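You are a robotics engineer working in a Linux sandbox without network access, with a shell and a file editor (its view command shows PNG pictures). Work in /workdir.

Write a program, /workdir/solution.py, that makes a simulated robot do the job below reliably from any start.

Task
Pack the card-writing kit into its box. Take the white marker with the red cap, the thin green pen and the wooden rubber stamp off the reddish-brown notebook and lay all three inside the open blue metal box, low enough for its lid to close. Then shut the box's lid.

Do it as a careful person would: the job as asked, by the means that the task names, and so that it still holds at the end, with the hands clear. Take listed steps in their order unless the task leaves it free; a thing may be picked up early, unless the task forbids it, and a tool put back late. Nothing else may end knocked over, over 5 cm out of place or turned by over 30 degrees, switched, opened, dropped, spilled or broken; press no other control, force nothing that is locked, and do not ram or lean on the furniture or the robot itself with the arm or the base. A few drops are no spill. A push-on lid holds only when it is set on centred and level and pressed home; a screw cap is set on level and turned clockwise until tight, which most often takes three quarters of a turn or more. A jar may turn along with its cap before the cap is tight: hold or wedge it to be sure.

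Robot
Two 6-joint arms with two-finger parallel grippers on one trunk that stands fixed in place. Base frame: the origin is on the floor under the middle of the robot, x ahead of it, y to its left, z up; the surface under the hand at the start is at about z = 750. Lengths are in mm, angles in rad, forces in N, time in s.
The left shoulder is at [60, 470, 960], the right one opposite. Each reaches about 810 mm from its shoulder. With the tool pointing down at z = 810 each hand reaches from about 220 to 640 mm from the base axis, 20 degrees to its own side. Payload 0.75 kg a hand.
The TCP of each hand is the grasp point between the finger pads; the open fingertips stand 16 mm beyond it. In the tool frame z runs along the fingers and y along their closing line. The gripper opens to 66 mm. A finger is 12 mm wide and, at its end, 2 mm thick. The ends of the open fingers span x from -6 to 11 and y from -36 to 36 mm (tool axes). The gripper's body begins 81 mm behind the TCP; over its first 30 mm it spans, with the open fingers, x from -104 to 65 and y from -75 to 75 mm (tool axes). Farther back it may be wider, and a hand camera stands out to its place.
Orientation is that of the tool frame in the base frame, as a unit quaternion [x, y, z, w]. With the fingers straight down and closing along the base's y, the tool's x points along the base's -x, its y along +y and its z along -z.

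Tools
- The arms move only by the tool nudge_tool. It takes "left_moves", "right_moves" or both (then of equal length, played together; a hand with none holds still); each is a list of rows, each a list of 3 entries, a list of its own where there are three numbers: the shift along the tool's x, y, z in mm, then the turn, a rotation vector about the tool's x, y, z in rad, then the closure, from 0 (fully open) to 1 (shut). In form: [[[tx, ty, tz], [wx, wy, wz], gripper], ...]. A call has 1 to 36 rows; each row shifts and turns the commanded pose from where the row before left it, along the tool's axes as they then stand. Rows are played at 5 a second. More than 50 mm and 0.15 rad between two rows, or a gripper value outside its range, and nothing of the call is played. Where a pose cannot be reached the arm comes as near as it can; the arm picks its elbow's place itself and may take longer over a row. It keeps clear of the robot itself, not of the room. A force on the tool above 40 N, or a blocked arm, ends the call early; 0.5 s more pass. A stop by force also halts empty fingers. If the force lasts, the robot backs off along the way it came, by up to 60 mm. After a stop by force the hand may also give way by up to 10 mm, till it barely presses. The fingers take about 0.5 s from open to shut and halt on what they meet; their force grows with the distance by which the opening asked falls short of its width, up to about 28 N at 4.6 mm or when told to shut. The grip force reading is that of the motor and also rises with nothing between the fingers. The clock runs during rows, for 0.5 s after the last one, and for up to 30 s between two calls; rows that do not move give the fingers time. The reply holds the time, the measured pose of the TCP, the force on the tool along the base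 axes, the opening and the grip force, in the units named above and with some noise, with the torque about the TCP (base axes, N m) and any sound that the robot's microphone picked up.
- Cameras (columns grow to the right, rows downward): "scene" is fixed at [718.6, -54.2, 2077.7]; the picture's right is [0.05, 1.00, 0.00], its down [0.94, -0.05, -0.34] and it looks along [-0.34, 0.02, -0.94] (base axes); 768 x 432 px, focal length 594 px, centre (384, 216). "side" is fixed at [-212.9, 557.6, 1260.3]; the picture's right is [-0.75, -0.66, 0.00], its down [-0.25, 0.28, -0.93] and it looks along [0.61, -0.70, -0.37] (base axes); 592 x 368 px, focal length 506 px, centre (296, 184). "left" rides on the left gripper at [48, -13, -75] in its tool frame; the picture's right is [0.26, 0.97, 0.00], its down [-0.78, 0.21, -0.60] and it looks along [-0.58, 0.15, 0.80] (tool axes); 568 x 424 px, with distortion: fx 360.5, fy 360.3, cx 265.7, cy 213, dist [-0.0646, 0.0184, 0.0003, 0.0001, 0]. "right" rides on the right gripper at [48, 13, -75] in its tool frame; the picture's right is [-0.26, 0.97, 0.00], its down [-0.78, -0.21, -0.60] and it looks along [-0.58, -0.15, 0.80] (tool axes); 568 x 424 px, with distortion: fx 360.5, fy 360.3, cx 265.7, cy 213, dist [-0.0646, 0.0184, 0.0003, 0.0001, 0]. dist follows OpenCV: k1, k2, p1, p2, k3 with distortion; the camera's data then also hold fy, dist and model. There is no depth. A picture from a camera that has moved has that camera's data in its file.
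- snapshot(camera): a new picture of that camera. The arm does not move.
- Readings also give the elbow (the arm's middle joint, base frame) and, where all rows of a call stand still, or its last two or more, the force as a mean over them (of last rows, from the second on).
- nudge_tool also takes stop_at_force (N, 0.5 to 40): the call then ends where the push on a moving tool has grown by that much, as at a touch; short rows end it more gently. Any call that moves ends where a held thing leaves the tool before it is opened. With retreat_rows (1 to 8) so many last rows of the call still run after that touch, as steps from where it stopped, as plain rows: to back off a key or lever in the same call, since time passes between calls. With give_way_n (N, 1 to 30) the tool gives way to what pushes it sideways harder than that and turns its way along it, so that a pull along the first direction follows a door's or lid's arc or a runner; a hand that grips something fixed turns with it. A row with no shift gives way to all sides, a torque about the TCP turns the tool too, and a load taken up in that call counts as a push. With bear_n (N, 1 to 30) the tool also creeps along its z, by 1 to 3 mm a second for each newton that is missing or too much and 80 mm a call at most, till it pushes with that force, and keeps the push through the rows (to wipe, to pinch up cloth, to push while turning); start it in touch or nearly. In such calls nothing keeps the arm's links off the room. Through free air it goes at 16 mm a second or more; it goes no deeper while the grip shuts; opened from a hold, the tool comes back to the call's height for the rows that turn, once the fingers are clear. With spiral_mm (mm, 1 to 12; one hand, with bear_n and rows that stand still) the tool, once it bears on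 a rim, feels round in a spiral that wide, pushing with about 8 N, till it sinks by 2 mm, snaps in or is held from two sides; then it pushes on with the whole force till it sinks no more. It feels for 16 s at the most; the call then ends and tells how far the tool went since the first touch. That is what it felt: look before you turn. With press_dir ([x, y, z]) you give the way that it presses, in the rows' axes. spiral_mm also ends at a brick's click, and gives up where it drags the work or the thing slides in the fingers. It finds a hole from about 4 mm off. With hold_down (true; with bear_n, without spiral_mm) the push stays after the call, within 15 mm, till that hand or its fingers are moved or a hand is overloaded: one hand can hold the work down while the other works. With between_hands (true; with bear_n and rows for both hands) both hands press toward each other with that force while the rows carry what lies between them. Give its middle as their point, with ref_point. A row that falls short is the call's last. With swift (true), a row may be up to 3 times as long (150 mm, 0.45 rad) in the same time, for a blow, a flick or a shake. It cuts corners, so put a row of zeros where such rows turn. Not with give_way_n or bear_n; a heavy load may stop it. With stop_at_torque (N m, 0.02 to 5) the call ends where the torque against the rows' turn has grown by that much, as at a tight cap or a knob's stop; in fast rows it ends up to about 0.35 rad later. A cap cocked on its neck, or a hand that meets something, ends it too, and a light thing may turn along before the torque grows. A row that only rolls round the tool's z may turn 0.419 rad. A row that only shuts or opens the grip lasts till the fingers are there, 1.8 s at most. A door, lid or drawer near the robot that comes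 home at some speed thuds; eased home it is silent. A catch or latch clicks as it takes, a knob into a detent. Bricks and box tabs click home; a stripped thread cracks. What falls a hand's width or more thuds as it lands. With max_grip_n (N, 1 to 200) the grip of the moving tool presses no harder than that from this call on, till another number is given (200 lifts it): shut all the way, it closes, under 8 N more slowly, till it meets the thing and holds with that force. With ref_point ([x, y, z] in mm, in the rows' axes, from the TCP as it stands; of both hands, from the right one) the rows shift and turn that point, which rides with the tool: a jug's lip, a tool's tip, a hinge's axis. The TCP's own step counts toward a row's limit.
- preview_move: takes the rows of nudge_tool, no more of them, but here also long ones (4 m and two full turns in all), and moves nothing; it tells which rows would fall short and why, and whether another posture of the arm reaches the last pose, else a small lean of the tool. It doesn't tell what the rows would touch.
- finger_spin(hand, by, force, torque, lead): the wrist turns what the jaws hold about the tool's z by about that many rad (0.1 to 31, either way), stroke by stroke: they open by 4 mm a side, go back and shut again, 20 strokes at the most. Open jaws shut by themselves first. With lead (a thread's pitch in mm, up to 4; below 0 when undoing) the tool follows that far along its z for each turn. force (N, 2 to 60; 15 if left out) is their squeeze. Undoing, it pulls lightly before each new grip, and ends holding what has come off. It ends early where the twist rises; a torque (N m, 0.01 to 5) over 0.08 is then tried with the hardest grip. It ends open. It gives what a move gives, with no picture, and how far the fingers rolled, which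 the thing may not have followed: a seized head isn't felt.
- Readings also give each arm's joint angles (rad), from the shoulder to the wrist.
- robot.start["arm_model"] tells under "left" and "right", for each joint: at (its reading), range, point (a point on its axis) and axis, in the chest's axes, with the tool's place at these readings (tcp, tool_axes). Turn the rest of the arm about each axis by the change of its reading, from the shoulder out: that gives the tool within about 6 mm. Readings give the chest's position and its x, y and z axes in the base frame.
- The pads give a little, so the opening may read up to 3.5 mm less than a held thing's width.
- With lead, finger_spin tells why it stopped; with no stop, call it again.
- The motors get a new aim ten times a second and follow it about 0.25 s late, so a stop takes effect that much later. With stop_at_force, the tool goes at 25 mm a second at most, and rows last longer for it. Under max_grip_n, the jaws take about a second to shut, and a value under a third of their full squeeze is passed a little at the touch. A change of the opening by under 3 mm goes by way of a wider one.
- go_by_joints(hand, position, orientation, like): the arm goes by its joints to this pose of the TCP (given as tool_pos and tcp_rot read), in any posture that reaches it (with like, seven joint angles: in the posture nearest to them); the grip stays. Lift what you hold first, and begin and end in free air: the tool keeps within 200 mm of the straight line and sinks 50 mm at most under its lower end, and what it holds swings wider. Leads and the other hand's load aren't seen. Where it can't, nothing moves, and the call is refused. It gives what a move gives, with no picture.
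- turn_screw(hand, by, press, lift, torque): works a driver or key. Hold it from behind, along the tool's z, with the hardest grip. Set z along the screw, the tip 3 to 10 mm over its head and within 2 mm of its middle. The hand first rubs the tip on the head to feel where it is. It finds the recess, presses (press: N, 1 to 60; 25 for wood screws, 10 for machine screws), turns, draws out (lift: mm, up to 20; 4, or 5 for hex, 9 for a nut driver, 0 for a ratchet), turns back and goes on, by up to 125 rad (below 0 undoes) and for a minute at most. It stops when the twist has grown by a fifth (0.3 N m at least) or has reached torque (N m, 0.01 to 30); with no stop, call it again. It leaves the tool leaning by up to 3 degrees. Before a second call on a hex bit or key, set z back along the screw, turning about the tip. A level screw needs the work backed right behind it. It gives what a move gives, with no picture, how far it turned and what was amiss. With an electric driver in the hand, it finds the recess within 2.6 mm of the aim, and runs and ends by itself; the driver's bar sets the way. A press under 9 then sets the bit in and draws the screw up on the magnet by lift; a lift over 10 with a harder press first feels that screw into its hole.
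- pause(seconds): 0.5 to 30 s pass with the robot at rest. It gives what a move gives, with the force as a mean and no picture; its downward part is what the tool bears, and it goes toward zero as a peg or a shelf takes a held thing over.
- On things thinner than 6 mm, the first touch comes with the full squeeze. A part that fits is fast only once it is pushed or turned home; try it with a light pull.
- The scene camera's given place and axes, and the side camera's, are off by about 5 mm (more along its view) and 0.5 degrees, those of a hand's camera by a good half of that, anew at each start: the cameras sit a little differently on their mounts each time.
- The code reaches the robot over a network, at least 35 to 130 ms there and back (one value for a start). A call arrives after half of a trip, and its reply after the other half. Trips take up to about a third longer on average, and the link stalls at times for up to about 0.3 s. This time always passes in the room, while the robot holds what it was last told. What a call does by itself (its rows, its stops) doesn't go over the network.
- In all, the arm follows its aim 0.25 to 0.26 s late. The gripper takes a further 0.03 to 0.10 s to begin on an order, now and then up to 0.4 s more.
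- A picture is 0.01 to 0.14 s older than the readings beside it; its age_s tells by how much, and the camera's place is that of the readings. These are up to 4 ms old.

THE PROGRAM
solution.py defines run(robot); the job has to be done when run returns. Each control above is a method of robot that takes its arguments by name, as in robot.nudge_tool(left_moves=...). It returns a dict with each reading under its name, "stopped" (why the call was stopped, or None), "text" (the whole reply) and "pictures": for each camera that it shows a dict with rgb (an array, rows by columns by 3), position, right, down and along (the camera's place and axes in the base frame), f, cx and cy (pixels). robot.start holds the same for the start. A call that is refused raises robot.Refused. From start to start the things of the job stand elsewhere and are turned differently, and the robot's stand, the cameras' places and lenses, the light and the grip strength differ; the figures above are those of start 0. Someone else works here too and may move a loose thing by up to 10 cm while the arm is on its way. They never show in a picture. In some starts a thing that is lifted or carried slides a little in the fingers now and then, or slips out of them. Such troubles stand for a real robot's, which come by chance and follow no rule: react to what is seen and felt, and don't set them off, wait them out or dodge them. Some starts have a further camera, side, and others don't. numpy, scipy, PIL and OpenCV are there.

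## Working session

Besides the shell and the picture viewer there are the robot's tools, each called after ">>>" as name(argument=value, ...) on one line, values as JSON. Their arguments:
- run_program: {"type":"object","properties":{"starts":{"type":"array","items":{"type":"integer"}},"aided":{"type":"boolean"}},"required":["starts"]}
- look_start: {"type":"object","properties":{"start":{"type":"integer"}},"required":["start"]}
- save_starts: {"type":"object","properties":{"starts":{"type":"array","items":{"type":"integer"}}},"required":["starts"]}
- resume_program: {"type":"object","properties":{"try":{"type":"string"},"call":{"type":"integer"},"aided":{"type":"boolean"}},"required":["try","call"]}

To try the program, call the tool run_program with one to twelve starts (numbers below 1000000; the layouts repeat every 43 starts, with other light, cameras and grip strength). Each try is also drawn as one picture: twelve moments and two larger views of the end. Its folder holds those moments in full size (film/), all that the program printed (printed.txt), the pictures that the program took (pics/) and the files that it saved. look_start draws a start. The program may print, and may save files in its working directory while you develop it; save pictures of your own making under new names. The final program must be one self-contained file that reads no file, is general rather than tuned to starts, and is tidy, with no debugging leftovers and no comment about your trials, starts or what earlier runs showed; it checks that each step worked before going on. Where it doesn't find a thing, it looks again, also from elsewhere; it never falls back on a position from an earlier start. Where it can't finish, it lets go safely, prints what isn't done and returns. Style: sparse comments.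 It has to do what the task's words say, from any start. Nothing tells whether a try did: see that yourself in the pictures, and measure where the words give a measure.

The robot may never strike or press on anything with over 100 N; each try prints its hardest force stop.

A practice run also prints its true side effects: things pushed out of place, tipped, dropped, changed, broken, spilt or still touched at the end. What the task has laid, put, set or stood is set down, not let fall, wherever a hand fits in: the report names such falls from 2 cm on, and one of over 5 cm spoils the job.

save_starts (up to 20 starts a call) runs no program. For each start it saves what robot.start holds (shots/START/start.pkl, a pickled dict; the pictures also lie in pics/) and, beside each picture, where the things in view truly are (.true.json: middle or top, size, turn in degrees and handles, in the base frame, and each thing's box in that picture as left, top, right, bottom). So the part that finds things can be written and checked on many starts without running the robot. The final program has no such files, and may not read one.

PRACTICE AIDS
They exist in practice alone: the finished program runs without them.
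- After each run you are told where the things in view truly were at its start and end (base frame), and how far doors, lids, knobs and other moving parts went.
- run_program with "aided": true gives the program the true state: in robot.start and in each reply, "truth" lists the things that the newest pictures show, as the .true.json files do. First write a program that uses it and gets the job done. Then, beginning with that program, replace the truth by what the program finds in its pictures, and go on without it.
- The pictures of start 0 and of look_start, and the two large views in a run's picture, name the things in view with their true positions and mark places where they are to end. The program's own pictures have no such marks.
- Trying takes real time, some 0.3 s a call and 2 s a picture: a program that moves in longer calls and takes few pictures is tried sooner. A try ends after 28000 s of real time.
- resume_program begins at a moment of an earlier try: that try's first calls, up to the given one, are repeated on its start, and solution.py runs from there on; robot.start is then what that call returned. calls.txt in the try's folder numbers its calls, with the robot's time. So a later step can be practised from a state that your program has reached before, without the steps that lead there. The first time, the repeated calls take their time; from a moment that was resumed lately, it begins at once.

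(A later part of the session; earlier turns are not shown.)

>>> run_program(starts=[3021,3022,3023,3024,3025,3026,3027,3028,3029,3030,3031])

```text
start 3021: the program ran to its end; ended at 267 s after 164 calls; force stops 0; side effects: none; picture: runs/040_start3021/film.png
truly, at the start (base frame, mm): marker pen middle [420.0, 190.0, 773.0], turned -90.0 degrees; cash box middle [350.0, -40.0, 776.0], turned 101.0 degrees; rubber stamp middle [290.0, 190.0, 803.0], turned -90.0 degrees; pen middle [360.0, 190.0, 769.0], turned -90.0 degrees; cash box lid middle [222.0, -64.0, 884.0], turned to 105.0 degrees (shut 0.0, open 105.0); large brocade gift tub middle [280.0, -270.0, 767.0], turned -90.0 degrees; small brocade gift tub middle [400.0, -270.0, 768.0], turned -90.0 degrees; notebook middle [350.0, 190.0, 757.0], turned -90.0 degrees; prayer mat case middle [605.0, 339.0, 954.0], turned 21.0 degrees; lemon tart box middle [603.0, 246.0, 887.0], turned 5.0 degrees; white flower sprig middle [663.0, 233.0, 899.0], turned -82.0 degrees; white flower sprig middle [650.0, 289.0, 892.0], turned -81.0 degrees; leaf sprig middle [661.0, 284.0, 918.0], turned -81.0 degrees; leaf sprig middle [682.0, 224.0, 894.0], turned -81.0 degrees; white flower sprig middle [697.0, 230.0, 901.0], turned -81.0 degrees
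truly, at the end (base frame, mm): marker pen middle [375.0, 8.0, 763.0], turned -79.0 degrees; cash box middle [350.0, -40.0, 776.0], turned 101.0 degrees; rubber stamp middle [322.0, 20.0, 770.0], turned 11.0 degrees; pen middle [361.0, -76.0, 758.0], turned 129.0 degrees; cash box lid middle [352.0, -40.0, 826.0], turned to -0.0 degrees (shut 0.0, open 105.0); large brocade gift tub middle [280.0, -270.0, 767.0], turned -90.0 degrees; small brocade gift tub middle [400.0, -270.0, 768.0], turned -90.0 degrees; notebook middle [350.0, 190.0, 757.0], turned -90.0 degrees; lining cloth middle [340.0, -470.0, 756.0]; prayer mat case middle [605.0, 339.0, 954.0], turned 21.0 degrees; brown hamper middle [350.0, 570.0, 812.0], turned -90.0 degrees; brown hamper lid middle [350.0, 704.0, 971.0], turned to 110.0 degrees (shut 0.0, open 110.0); lemon tart box middle [603.0, 246.0, 887.0], turned 5.0 degrees; heat gun switch middle [572.0, -317.0, 804.0], slid to 0.0 (shut 0.0, open 21.0)
truly, parts that move: cash box lid turns from 0 (shut) to 105 (open) degrees: 105 at the start, -0 to 105 on the way, -0 at the end; brown hamper lid turns from 0 (shut) to 110 (open) degrees: 110 at the start, 110 to 110 on the way, 110 at the end; heat gun switch slides from 0 (shut) to 21 (open) mm: 0 at the start, 0 to 0 on the way, 0 at the end
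The kit is packed and the lid is shut.

start 3022: the program ran to its end; ended at 364 s after 198 calls; force stops 0; side effects: none; picture: runs/040_start3022/film.png
truly, at the start (base frame, mm): marker pen middle [420.0, 140.0, 773.0], turned -90.0 degrees; cash box middle [344.0, -95.0, 776.0], turned -66.0 degrees; rubber stamp middle [290.0, 140.0, 803.0], turned -90.0 degrees; pen middle [360.0, 140.0, 769.0], turned -90.0 degrees; cash box lid middle [463.0, -43.0, 884.0], turned to 105.0 degrees (shut 0.0, open 105.0); notebook middle [350.0, 140.0, 757.0], turned -90.0 degrees; prayer mat case middle [605.0, 289.0, 954.0], turned 21.0 degrees; lemon tart box middle [603.0, 196.0, 887.0], turned 5.0 degrees; white flower sprig middle [663.0, 183.0, 899.0], turned -82.0 degrees; large brocade gift tub middle [280.0, -320.0, 767.0], turned -90.0 degrees; white flower sprig middle [650.0, 238.0, 892.0], turned -81.0 degrees; leaf sprig middle [661.0, 234.0, 918.0], turned -81.0 degrees; small brocade gift tub middle [400.0, -320.0, 768.0], turned -90.0 degrees; leaf sprig middle [682.0, 174.0, 894.0], turned -81.0 degrees
truly, at the end (base frame, mm): marker pen middle [287.0, -85.0, 764.0], turned -66.0 degrees; cash box middle [344.0, -95.0, 776.0], turned -66.0 degrees; rubber stamp middle [364.0, -65.0, 770.0], turned 24.0 degrees; pen middle [343.0, -95.0, 760.0], turned -49.0 degrees; cash box lid middle [342.0, -96.0, 826.0], turned to -0.0 degrees (shut 0.0, open 105.0); large brocade gift tub middle [280.0, -320.0, 767.0], turned -90.0 degrees; small brocade gift tub middle [400.0, -320.0, 768.0], turned -90.0 degrees; brown hamper middle [350.0, 520.0, 812.0], turned -90.0 degrees; notebook middle [350.0, 140.0, 757.0], turned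 -90.0 degrees; brown hamper lid middle [350.0, 654.0, 971.0], turned to 110.0 degrees (shut 0.0, open 110.0); lining cloth middle [340.0, -520.0, 756.0]; prayer mat case middle [605.0, 289.0, 954.0], turned 21.0 degrees
truly, parts that move: cash box lid turns from 0 (shut) to 105 (open) degrees: 105 at the start, -0 to 105 on the way, -0 at the end; brown hamper lid turns from 0 (shut) to 110 (open) degrees: 110 at the start, 110 to 110 on the way, 110 at the end; heat gun switch slides from 0 (shut) to 21 (open) mm: 0 at the start, 0 to 0 on the way, 0 at the end
Setback: the left arm stopped: stopped in row 9 (left hand): the held thing left the tool; the commanded pose is now the measured one.
The kit is packed and the lid is shut.

start 3023: the program ran to its end; ended at 279 s after 159 calls; force stops 0; side effects: none; picture: runs/040_start3023/film.png
truly, at the start (base frame, mm): marker pen middle [420.0, 90.0, 773.0], turned -90.0 degrees; cash box middle [414.0, -173.0, 776.0], turned -177.0 degrees; rubber stamp middle [290.0, 90.0, 803.0], turned -90.0 degrees; pen middle [360.0, 90.0, 769.0], turned -90.0 degrees; cash box lid middle [421.0, -303.0, 884.0], turned to 105.0 degrees (shut 0.0, open 105.0); notebook middle [350.0, 90.0, 757.0], turned -90.0 degrees; small brocade gift tub middle [400.0, -370.0, 768.0], turned -90.0 degrees; large brocade gift tub middle [280.0, -370.0, 767.0], turned -90.0 degrees; prayer mat case middle [605.0, 239.0, 954.0], turned 21.0 degrees; lemon tart box middle [603.0, 146.0, 887.0], turned 5.0 degrees; heat gun switch middle [572.0, -417.0, 804.0], slid to 0.0 (shut 0.0, open 21.0); white flower sprig middle [663.0, 133.0, 899.0], turned -82.0 degrees; white flower sprig middle [650.0, 189.0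, 892.0], turned -81.0 degrees; heat gun middle [643.0, -392.0, 782.0], turned 10.0 degrees; leaf sprig middle [661.0, 184.0, 918.0], turned -81.0 degrees; leaf sprig middle [682.0, 124.0, 894.0], turned -81.0 degrees
truly, at the end (base frame, mm): marker pen middle [405.0, -145.0, 762.0], turned -177.0 degrees; cash box middle [414.0, -173.0, 776.0], turned -177.0 degrees; rubber stamp middle [368.0, -205.0, 772.0], turned -90.0 degrees; pen middle [422.0, -186.0, 759.0], turned -1.0 degrees; cash box lid middle [414.0, -171.0, 826.0], turned to -0.0 degrees (shut 0.0, open 105.0); large brocade gift tub middle [280.0, -370.0, 767.0], turned -90.0 degrees; brown hamper middle [350.0, 470.0, 812.0], turned -90.0 degrees; small brocade gift tub middle [400.0, -370.0, 768.0], turned -90.0 degrees; notebook middle [350.0, 90.0, 757.0], turned -90.0 degrees; prayer mat case middle [605.0, 239.0, 954.0], turned 21.0 degrees; lining cloth middle [340.0, -570.0, 756.0]
truly, parts that move: cash box lid turns from 0 (shut) to 105 (open) degrees: 105 at the start, -0 to 105 on the way, -0 at the end; heat gun switch slides from 0 (shut) to 21 (open) mm: 0 at the start, 0 to 0 on the way, 0 at the end; packed hamper lid turns from 0 (shut) to 110 (open) degrees: 109.5 at the start, 109.5 to 109.5 on the way, 109.5 at the end; brown hamper lid turns from 0 (shut) to 110 (open) degrees: 110 at the start, 110 to 110 on the way, 110 at the end
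The kit is packed and the lid is shut.

start 3024: the program ran to its end; ended at 295 s after 173 calls; force stops 0; side effects: none; picture: runs/040_start3024/film.png
truly, at the start (base frame, mm): marker pen middle [420.0, 140.0, 773.0], turned -90.0 degrees; cash box middle [341.0, -123.0, 776.0], turned -158.0 degrees; rubber stamp middle [290.0, 140.0, 803.0], turned -90.0 degrees; pen middle [360.0, 140.0, 769.0], turned -90.0 degrees; cash box lid middle [390.0, -244.0, 884.0], turned to 105.0 degrees (shut 0.0, open 105.0); notebook middle [350.0, 140.0, 757.0], turned -90.0 degrees; large brocade gift tub middle [280.0, -320.0, 767.0], turned -90.0 degrees; lemon tart box middle [603.0, 196.0, 887.0], turned 5.0 degrees; prayer mat case middle [605.0, 289.0, 954.0], turned 21.0 degrees; small brocade gift tub middle [400.0, -320.0, 768.0], turned -90.0 degrees; white flower sprig middle [663.0, 183.0, 899.0], turned -82.0 degrees; white flower sprig middle [650.0, 238.0, 892.0], turned -81.0 degrees; leaf sprig middle [661.0, 234.0, 918.0], turned -81.0 degrees
truly, at the end (base frame, mm): marker pen middle [331.0, -129.0, 764.0], turned -161.0 degrees; cash box middle [341.0, -123.0, 776.0], turned -158.0 degrees; rubber stamp middle [407.0, -115.0, 770.0], turned -158.0 degrees; pen middle [321.0, -84.0, 759.0], turned -158.0 degrees; cash box lid middle [340.0, -121.0, 826.0], turned to -0.0 degrees (shut 0.0, open 105.0); large brocade gift tub middle [280.0, -320.0, 767.0], turned -90.0 degrees; small brocade gift tub middle [400.0, -320.0, 768.0], turned -90.0 degrees; brown hamper middle [350.0, 520.0, 812.0], turned -90.0 degrees; notebook middle [350.0, 140.0, 757.0], turned -90.0 degrees; lining cloth middle [340.0, -520.0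, 756.0]; prayer mat case middle [605.0, 289.0, 954.0], turned 21.0 degrees; heat gun switch middle [572.0, -367.0, 804.0], slid to 0.0 (shut 0.0, open 21.0); lemon tart box middle [603.0, 196.0, 887.0], turned 5.0 degrees
truly, parts that move: cash box lid turns from 0 (shut) to 105 (open) degrees: 105 at the start, -0 to 105 on the way, -0 at the end; heat gun switch slides from 0 (shut) to 21 (open) mm: 0 at the start, 0 to 0 on the way, 0 at the end; brown hamper lid turns from 0 (shut) to 110 (open) degrees: 110 at the start, 110 to 110 on the way, 110 at the end
The kit is packed and the lid is shut.

start 3025: the program ran to its end; ended at 311 s after 179 calls; force stops 0; side effects: none; picture: runs/040_start3025/film.png
truly, at the start (base frame, mm): marker pen middle [420.0, 140.0, 773.0], turned -90.0 degrees; cash box middle [436.0, -73.0, 776.0], turned 0.0 degrees; rubber stamp middle [290.0, 140.0, 803.0], turned -90.0 degrees; pen middle [360.0, 140.0, 769.0], turned -90.0 degrees; cash box lid middle [436.0, 57.0, 884.0], turned to 105.0 degrees (shut 0.0, open 105.0); notebook middle [350.0, 140.0, 757.0], turned -90.0 degrees; prayer mat case middle [605.0, 289.0, 954.0], turned 21.0 degrees; lemon tart box middle [603.0, 196.0, 887.0], turned 5.0 degrees; white flower sprig middle [663.0, 183.0, 899.0], turned -82.0 degrees; white flower sprig middle [650.0, 239.0, 892.0], turned -81.0 degrees; leaf sprig middle [661.0, 234.0, 918.0], turned -81.0 degrees; leaf sprig middle [682.0, 174.0, 894.0], turned -81.0 degrees; large brocade gift tub middle [280.0, -320.0, 767.0], turned -90.0 degrees; white flower sprig middle [697.0, 180.0, 901.0], turned -81.0 degrees; shrink film middle [676.0, 239.0, 903.0]; packed hamper lid middle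 [668.0, 340.0, 976.0], turned to 109.5 degrees (shut 0.0, open 110.0)
truly, at the end (base frame, mm): marker pen middle [433.0, -96.0, 763.0], turned 172.0 degrees; cash box middle [436.0, -73.0, 776.0], turned 0.0 degrees; rubber stamp middle [389.0, -121.0, 774.0], turned -75.0 degrees; pen middle [438.0, -54.0, 758.0], turned 1.0 degrees; cash box lid middle [436.0, -75.0, 826.0], turned to -0.0 degrees (shut 0.0, open 105.0); large brocade gift tub middle [280.0, -320.0, 767.0], turned -90.0 degrees; small brocade gift tub middle [400.0, -320.0, 768.0], turned -90.0 degrees; notebook middle [350.0, 140.0, 757.0], turned -90.0 degrees; brown hamper middle [350.0, 520.0, 812.0], turned -90.0 degrees; brown hamper lid middle [350.0, 654.0, 971.0], turned to 110.0 degrees (shut 0.0, open 110.0); prayer mat case middle [605.0, 289.0, 954.0], turned 21.0 degrees; lining cloth middle [340.0, -520.0, 756.0]; lemon tart box middle [603.0, 196.0, 887.0], turned 5.0 degrees
truly, parts that move: cash box lid turns from 0 (shut) to 105 (open) degrees: 105 at the start, -0 to 105 on the way, -0 at the end; packed hamper lid turns from 0 (shut) to 110 (open) degrees: 109.5 at the start, 109.5 to 109.5 on the way, 109.5 at the end; brown hamper lid turns from 0 (shut) to 110 (open) degrees: 110 at the start, 110 to 110 on the way, 110 at the end; heat gun switch slides from 0 (shut) to 21 (open) mm: 0 at the start, 0 to 0 on the way, 0 at the end
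The kit is packed and the lid is shut.

start 3026: the program ran to its end; ended at 294 s after 173 calls; force stops 0; side effects: none; picture: runs/040_start3026/film.png
truly, at the start (base frame, mm): marker pen middle [470.0, 140.0, 773.0], turned -90.0 degrees; cash box middle [362.0, -95.0, 776.0], turned 174.0 degrees; rubber stamp middle [340.0, 140.0, 803.0], turned -90.0 degrees; pen middle [410.0, 140.0, 769.0], turned -90.0 degrees; cash box lid middle [348.0, -224.0, 884.0], turned to 105.0 degrees (shut 0.0, open 105.0); notebook middle [400.0, 140.0, 757.0], turned -90.0 degrees; large brocade gift tub middle [330.0, -320.0, 767.0], turned -90.0 degrees; small brocade gift tub middle [450.0, -320.0, 768.0], turned -90.0 degrees; prayer mat case middle [655.0, 289.0, 954.0], turned 21.0 degrees
truly, at the end (base frame, mm): marker pen middle [366.0, -70.0, 764.0], turned 173.0 degrees; cash box middle [362.0, -95.0, 776.0], turned 174.0 degrees; rubber stamp middle [399.0, -130.0, 770.0], turned -97.0 degrees; pen middle [315.0, -123.0, 759.0], turned -25.0 degrees; cash box lid middle [362.0, -93.0, 826.0], turned to -0.0 degrees (shut 0.0, open 105.0); large brocade gift tub middle [330.0, -320.0, 767.0], turned -90.0 degrees; small brocade gift tub middle [450.0, -320.0, 768.0], turned -90.0 degrees; brown hamper middle [400.0, 520.0, 812.0], turned -90.0 degrees; notebook middle [400.0, 140.0, 757.0], turned -90.0 degrees; lining cloth middle [390.0, -520.0, 756.0]
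truly, parts that move: cash box lid turns from 0 (shut) to 105 (open) degrees: 105 at the start, -0 to 105 on the way, -0 at the end; brown hamper lid turns from 0 (shut) to 110 (open) degrees: 110 at the start, 110 to 110 on the way, 110 at the end; packed hamper lid turns from 0 (shut) to 110 (open) degrees: 109.5 at the start, 109.5 to 109.5 on the way, 109.5 at the end
The kit is packed and the lid is shut.

start 3027: the program ran to its end; ended at 298 s after 166 calls; force stops 0; side effects: none; picture: runs/040_start3027/film.png
truly, at the start (base frame, mm): marker pen middle [420.0, 140.0, 773.0], turned -90.0 degrees; cash box middle [368.0, -78.0, 776.0], turned -15.0 degrees; rubber stamp middle [290.0, 140.0, 803.0], turned -90.0 degrees; pen middle [360.0, 140.0, 769.0], turned -90.0 degrees; cash box lid middle [402.0, 47.0, 884.0], turned to 105.0 degrees (shut 0.0, open 105.0); notebook middle [350.0, 140.0, 757.0], turned -90.0 degrees; large brocade gift tub middle [280.0, -320.0, 767.0], turned -90.0 degrees; prayer mat case middle [605.0, 289.0, 954.0], turned 21.0 degrees; lemon tart box middle [603.0, 196.0, 887.0], turned 5.0 degrees; small brocade gift tub middle [400.0, -320.0, 768.0], turned -90.0 degrees; white flower sprig middle [663.0, 183.0, 899.0], turned -82.0 degrees; white flower sprig middle [650.0, 238.0, 892.0], turned -81.0 degrees; leaf sprig middle [661.0, 234.0, 918.0], turned -81.0 degrees; leaf sprig middle [682.0, 174.0, 894.0], turned -81.0 degrees
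truly, at the end (base frame, mm): marker pen middle [360.0, -115.0, 764.0], turned 164.0 degrees; cash box middle [368.0, -78.0, 776.0], turned -15.0 degrees; rubber stamp middle [439.0, -67.0, 770.0], turned 74.0 degrees; pen middle [368.0, -83.0, 760.0], turned -22.0 degrees; cash box lid middle [367.0, -80.0, 826.0], turned to -0.0 degrees (shut 0.0, open 105.0); large brocade gift tub middle [280.0, -320.0, 767.0], turned -90.0 degrees; small brocade gift tub middle [400.0, -320.0, 768.0], turned -90.0 degrees; brown hamper middle [350.0, 520.0, 812.0], turned -90.0 degrees; notebook middle [350.0, 140.0, 757.0], turned -90.0 degrees; brown hamper lid middle [350.0, 654.0, 971.0], turned to 110.0 degrees (shut 0.0, open 110.0); lining cloth middle [340.0, -520.0, 756.0]; prayer mat case middle [605.0, 289.0, 954.0], turned 21.0 degrees; lemon tart box middle [603.0, 196.0, 887.0], turned 5.0 degrees
truly, parts that move: cash box lid turns from 0 (shut) to 105 (open) degrees: 105 at the start, -0 to 105 on the way, -0 at the end; brown hamper lid turns from 0 (shut) to 110 (open) degrees: 110 at the start, 110 to 110 on the way, 110 at the end; heat gun switch slides from 0 (shut) to 21 (open) mm: 0 at the start, 0 to 0 on the way, 0 at the end
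The kit is packed and the lid is shut.

start 3028: the program ran to its end; ended at 334 s after 180 calls; force stops 0; side effects: none; picture: runs/040_start3028/film.png
truly, at the start (base frame, mm): marker pen middle [470.0, 90.0, 773.0], turned -90.0 degrees; cash box middle [360.0, -154.0, 776.0], turned 131.0 degrees; rubber stamp middle [340.0, 90.0, 803.0], turned -90.0 degrees; pen middle [410.0, 90.0, 769.0], turned -90.0 degrees; cash box lid middle [262.0, -239.0, 884.0], turned to 105.0 degrees (shut 0.0, open 105.0); notebook middle [400.0, 90.0, 757.0], turned -90.0 degrees; large brocade gift tub middle [330.0, -370.0, 767.0], turned -90.0 degrees; prayer mat case middle [655.0, 239.0, 954.0], turned 21.0 degrees; small brocade gift tub middle [450.0, -370.0, 768.0], turned -90.0 degrees; lemon tart box middle [653.0, 146.0, 887.0], turned 5.0 degrees
truly, at the end (base frame, mm): marker pen middle [356.0, -109.0, 764.0], turned -49.0 degrees; cash box middle [360.0, -154.0, 776.0], turned 131.0 degrees; rubber stamp middle [372.0, -229.0, 771.0], turned 41.0 degrees; pen middle [371.0, -180.0, 760.0], turned 149.0 degrees; cash box lid middle [362.0, -153.0, 826.0], turned to -0.0 degrees (shut 0.0, open 105.0); large brocade gift tub middle [330.0, -370.0, 767.0], turned -90.0 degrees; brown hamper middle [400.0, 470.0, 812.0], turned -90.0 degrees; brown hamper lid middle [400.0, 604.0, 971.0], turned to 110.0 degrees (shut 0.0, open 110.0); small brocade gift tub middle [450.0, -370.0, 768.0], turned -90.0 degrees; notebook middle [400.0, 90.0, 757.0], turned -90.0 degrees
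truly, parts that move: cash box lid turns from 0 (shut) to 105 (open) degrees: 105 at the start, -0 to 105 on the way, -0 at the end; brown hamper lid turns from 0 (shut) to 110 (open) degrees: 110 at the start, 110 to 110 on the way, 110 at the end; packed hamper lid turns from 0 (shut) to 110 (open) degrees: 109.5 at the start, 109.5 to 109.5 on the way, 109.5 at the end; heat gun switch slides from 0 (shut) to 21 (open) mm: 0 at the start, 0 to 0 on the way, 0 at the end
Setback: the pen is not where it was.
The kit is packed and the lid is shut.

start 3029: the program ran to its end; ended at 312 s after 179 calls; force stops 0; side effects: none; picture: runs/040_start3029/film.png
truly, at the start (base frame, mm): marker pen middle [420.0, 140.0, 773.0], turned -90.0 degrees; cash box middle [354.0, -111.0, 776.0], turned 74.0 degrees; rubber stamp middle [290.0, 140.0, 803.0], turned -90.0 degrees; pen middle [360.0, 140.0, 769.0], turned -90.0 degrees; cash box lid middle [229.0, -76.0, 884.0], turned to 105.0 degrees (shut 0.0, open 105.0); notebook middle [350.0, 140.0, 757.0], turned -90.0 degrees; large brocade gift tub middle [280.0, -320.0, 767.0], turned -90.0 degrees; lemon tart box middle [603.0, 196.0, 887.0], turned 5.0 degrees; prayer mat case middle [605.0, 289.0, 954.0], turned 21.0 degrees; small brocade gift tub middle [400.0, -320.0, 768.0], turned -90.0 degrees; white flower sprig middle [663.0, 183.0, 899.0], turned -82.0 degrees; white flower sprig middle [650.0, 239.0, 892.0], turned -81.0 degrees; leaf sprig middle [661.0, 234.0, 918.0], turned -81.0 degrees; leaf sprig middle [682.0, 174.0, 894.0], turned -81.0 degrees; white flower sprig middle [697.0, 180.0, 901.0], turned -81.0 degrees
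truly, at the end (base frame, mm): marker pen middle [373.0, -159.0, 764.0], turned 74.0 degrees; cash box middle [354.0, -111.0, 776.0], turned 74.0 degrees; rubber stamp middle [315.0, -149.0, 770.0], turned -15.0 degrees; pen middle [367.0, -87.0, 758.0], turned 75.0 degrees; cash box lid middle [356.0, -112.0, 826.0], turned to -0.0 degrees (shut 0.0, open 105.0); large brocade gift tub middle [280.0, -320.0, 767.0], turned -90.0 degrees; small brocade gift tub middle [400.0, -320.0, 768.0], turned -90.0 degrees; brown hamper middle [350.0, 520.0, 812.0], turned -90.0 degrees; notebook middle [350.0, 140.0, 757.0], turned -90.0 degrees; brown hamper lid middle [350.0, 654.0, 971.0], turned to 110.0 degrees (shut 0.0, open 110.0); lining cloth middle [340.0, -520.0, 756.0]; prayer mat case middle [605.0, 289.0, 954.0], turned 21.0 degrees; heat gun switch middle [572.0, -367.0, 804.0], slid to 0.0 (shut 0.0, open 21.0)
truly, parts that move: cash box lid turns from 0 (shut) to 105 (open) degrees: 105 at the start, -0 to 105 on the way, -0 at the end; brown hamper lid turns from 0 (shut) to 110 (open) degrees: 110 at the start, 110 to 110 on the way, 110 at the end; heat gun switch slides from 0 (shut) to 21 (open) mm: 0 at the start, 0 to 0 on the way, 0 at the end
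The kit is packed and the lid is shut.

start 3030: the program ran to its end; ended at 294 s after 175 calls; force stops 0; side effects: none; picture: runs/040_start3030/film.png
truly, at the start (base frame, mm): marker pen middle [420.0, 140.0, 773.0], turned -90.0 degrees; cash box middle [356.0, -70.0, 776.0], turned -178.0 degrees; rubber stamp middle [290.0, 140.0, 803.0], turned -90.0 degrees; pen middle [360.0, 140.0, 769.0], turned -90.0 degrees; cash box lid middle [362.0, -200.0, 884.0], turned to 105.0 degrees (shut 0.0, open 105.0); notebook middle [350.0, 140.0, 757.0], turned -90.0 degrees; large brocade gift tub middle [280.0, -320.0, 767.0], turned -90.0 degrees; prayer mat case middle [605.0, 289.0, 954.0], turned 21.0 degrees; lemon tart box middle [603.0, 196.0, 887.0], turned 5.0 degrees; white flower sprig middle [663.0, 183.0, 899.0], turned -82.0 degrees; small brocade gift tub middle [400.0, -320.0, 768.0], turned -90.0 degrees; white flower sprig middle [650.0, 239.0, 892.0], turned -81.0 degrees; leaf sprig middle [661.0, 234.0, 918.0], turned -81.0 degrees; leaf sprig middle [682.0, 174.0, 894.0], turned -81.0 degrees; white flower sprig middle [697.0, 180.0, 901.0], turned -81.0 degrees
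truly, at the end (base frame, mm): marker pen middle [386.0, -39.0, 764.0], turned -3.0 degrees; cash box middle [356.0, -70.0, 776.0], turned -178.0 degrees; rubber stamp middle [290.0, -89.0, 770.0], turned -178.0 degrees; pen middle [357.0, -82.0, 760.0], turned -1.0 degrees; cash box lid middle [356.0, -68.0, 826.0], turned to -0.0 degrees (shut 0.0, open 105.0); large brocade gift tub middle [280.0, -320.0, 767.0], turned -90.0 degrees; small brocade gift tub middle [400.0, -320.0, 768.0], turned -90.0 degrees; brown hamper middle [350.0, 520.0, 812.0], turned -90.0 degrees; notebook middle [350.0, 140.0, 757.0], turned -90.0 degrees; lining cloth middle [340.0, -520.0, 756.0]; prayer mat case middle [605.0, 289.0, 954.0], turned 21.0 degrees
truly, parts that move: cash box lid turns from 0 (shut) to 105 (open) degrees: 105 at the start, -0 to 105 on the way, -0 at the end; heat gun switch slides from 0 (shut) to 21 (open) mm: 0 at the start, 0 to 0 on the way, 0 at the end; packed hamper lid turns from 0 (shut) to 110 (open) degrees: 109.5 at the start, 109.5 to 109.5 on the way, 109.5 at the end; brown hamper lid turns from 0 (shut) to 110 (open) degrees: 110 at the start, 110 to 110 on the way, 110 at the end
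The kit is packed and the lid is shut.

start 3031: the program ran to its end; ended at 288 s after 170 calls; force stops 0; side effects: none; picture: runs/040_start3031/film.png
truly, at the start (base frame, mm): marker pen middle [470.0, 190.0, 773.0], turned -90.0 degrees; cash box middle [493.0, -44.0, 776.0], turned 165.0 degrees; rubber stamp middle [340.0, 190.0, 803.0], turned -90.0 degrees; pen middle [410.0, 190.0, 769.0], turned -90.0 degrees; cash box lid middle [459.0, -170.0, 884.0], turned to 105.0 degrees (shut 0.0, open 105.0); notebook middle [400.0, 190.0, 757.0], turned -90.0 degrees; large brocade gift tub middle [330.0, -270.0, 767.0], turned -90.0 degrees; prayer mat case middle [655.0, 339.0, 954.0], turned 21.0 degrees; small brocade gift tub middle [450.0, -270.0, 768.0], turned -90.0 degrees; lemon tart box middle [653.0, 246.0, 887.0], turned 5.0 degrees; white flower sprig middle [713.0, 233.0, 899.0], turned -82.0 degrees; white flower sprig middle [700.0, 288.0, 892.0], turned -81.0 degrees; leaf sprig middle [711.0, 284.0, 918.0], turned -81.0 degrees
truly, at the end (base frame, mm): marker pen middle [469.0, 8.0, 764.0], turned 165.0 degrees; cash box middle [493.0, -44.0, 776.0], turned 165.0 degrees; rubber stamp middle [433.0, -71.0, 770.0], turned -105.0 degrees; pen middle [465.0, -35.0, 758.0], turned 147.0 degrees; cash box lid middle [494.0, -42.0, 826.0], turned to -0.0 degrees (shut 0.0, open 105.0); large brocade gift tub middle [330.0, -270.0, 767.0], turned -90.0 degrees; small brocade gift tub middle [450.0, -270.0, 768.0], turned -90.0 degrees; notebook middle [400.0, 190.0, 757.0], turned -90.0 degrees; lining cloth middle [390.0, -470.0, 756.0]; brown hamper middle [400.0, 570.0, 812.0], turned -90.0 degrees; prayer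 mat case middle [655.0, 339.0, 954.0], turned 21.0 degrees
truly, parts that move: cash box lid turns from 0 (shut) to 105 (open) degrees: 105 at the start, -0 to 105 on the way, -0 at the end; packed hamper lid turns from 0 (shut) to 110 (open) degrees: 109.5 at the start, 109.5 to 109.5 on the way, 109.5 at the end; heat gun switch slides from 0 (shut) to 21 (open) mm: 0 at the start, 0 to 0 on the way, 0 at the end
The kit is packed and the lid is shut.
```

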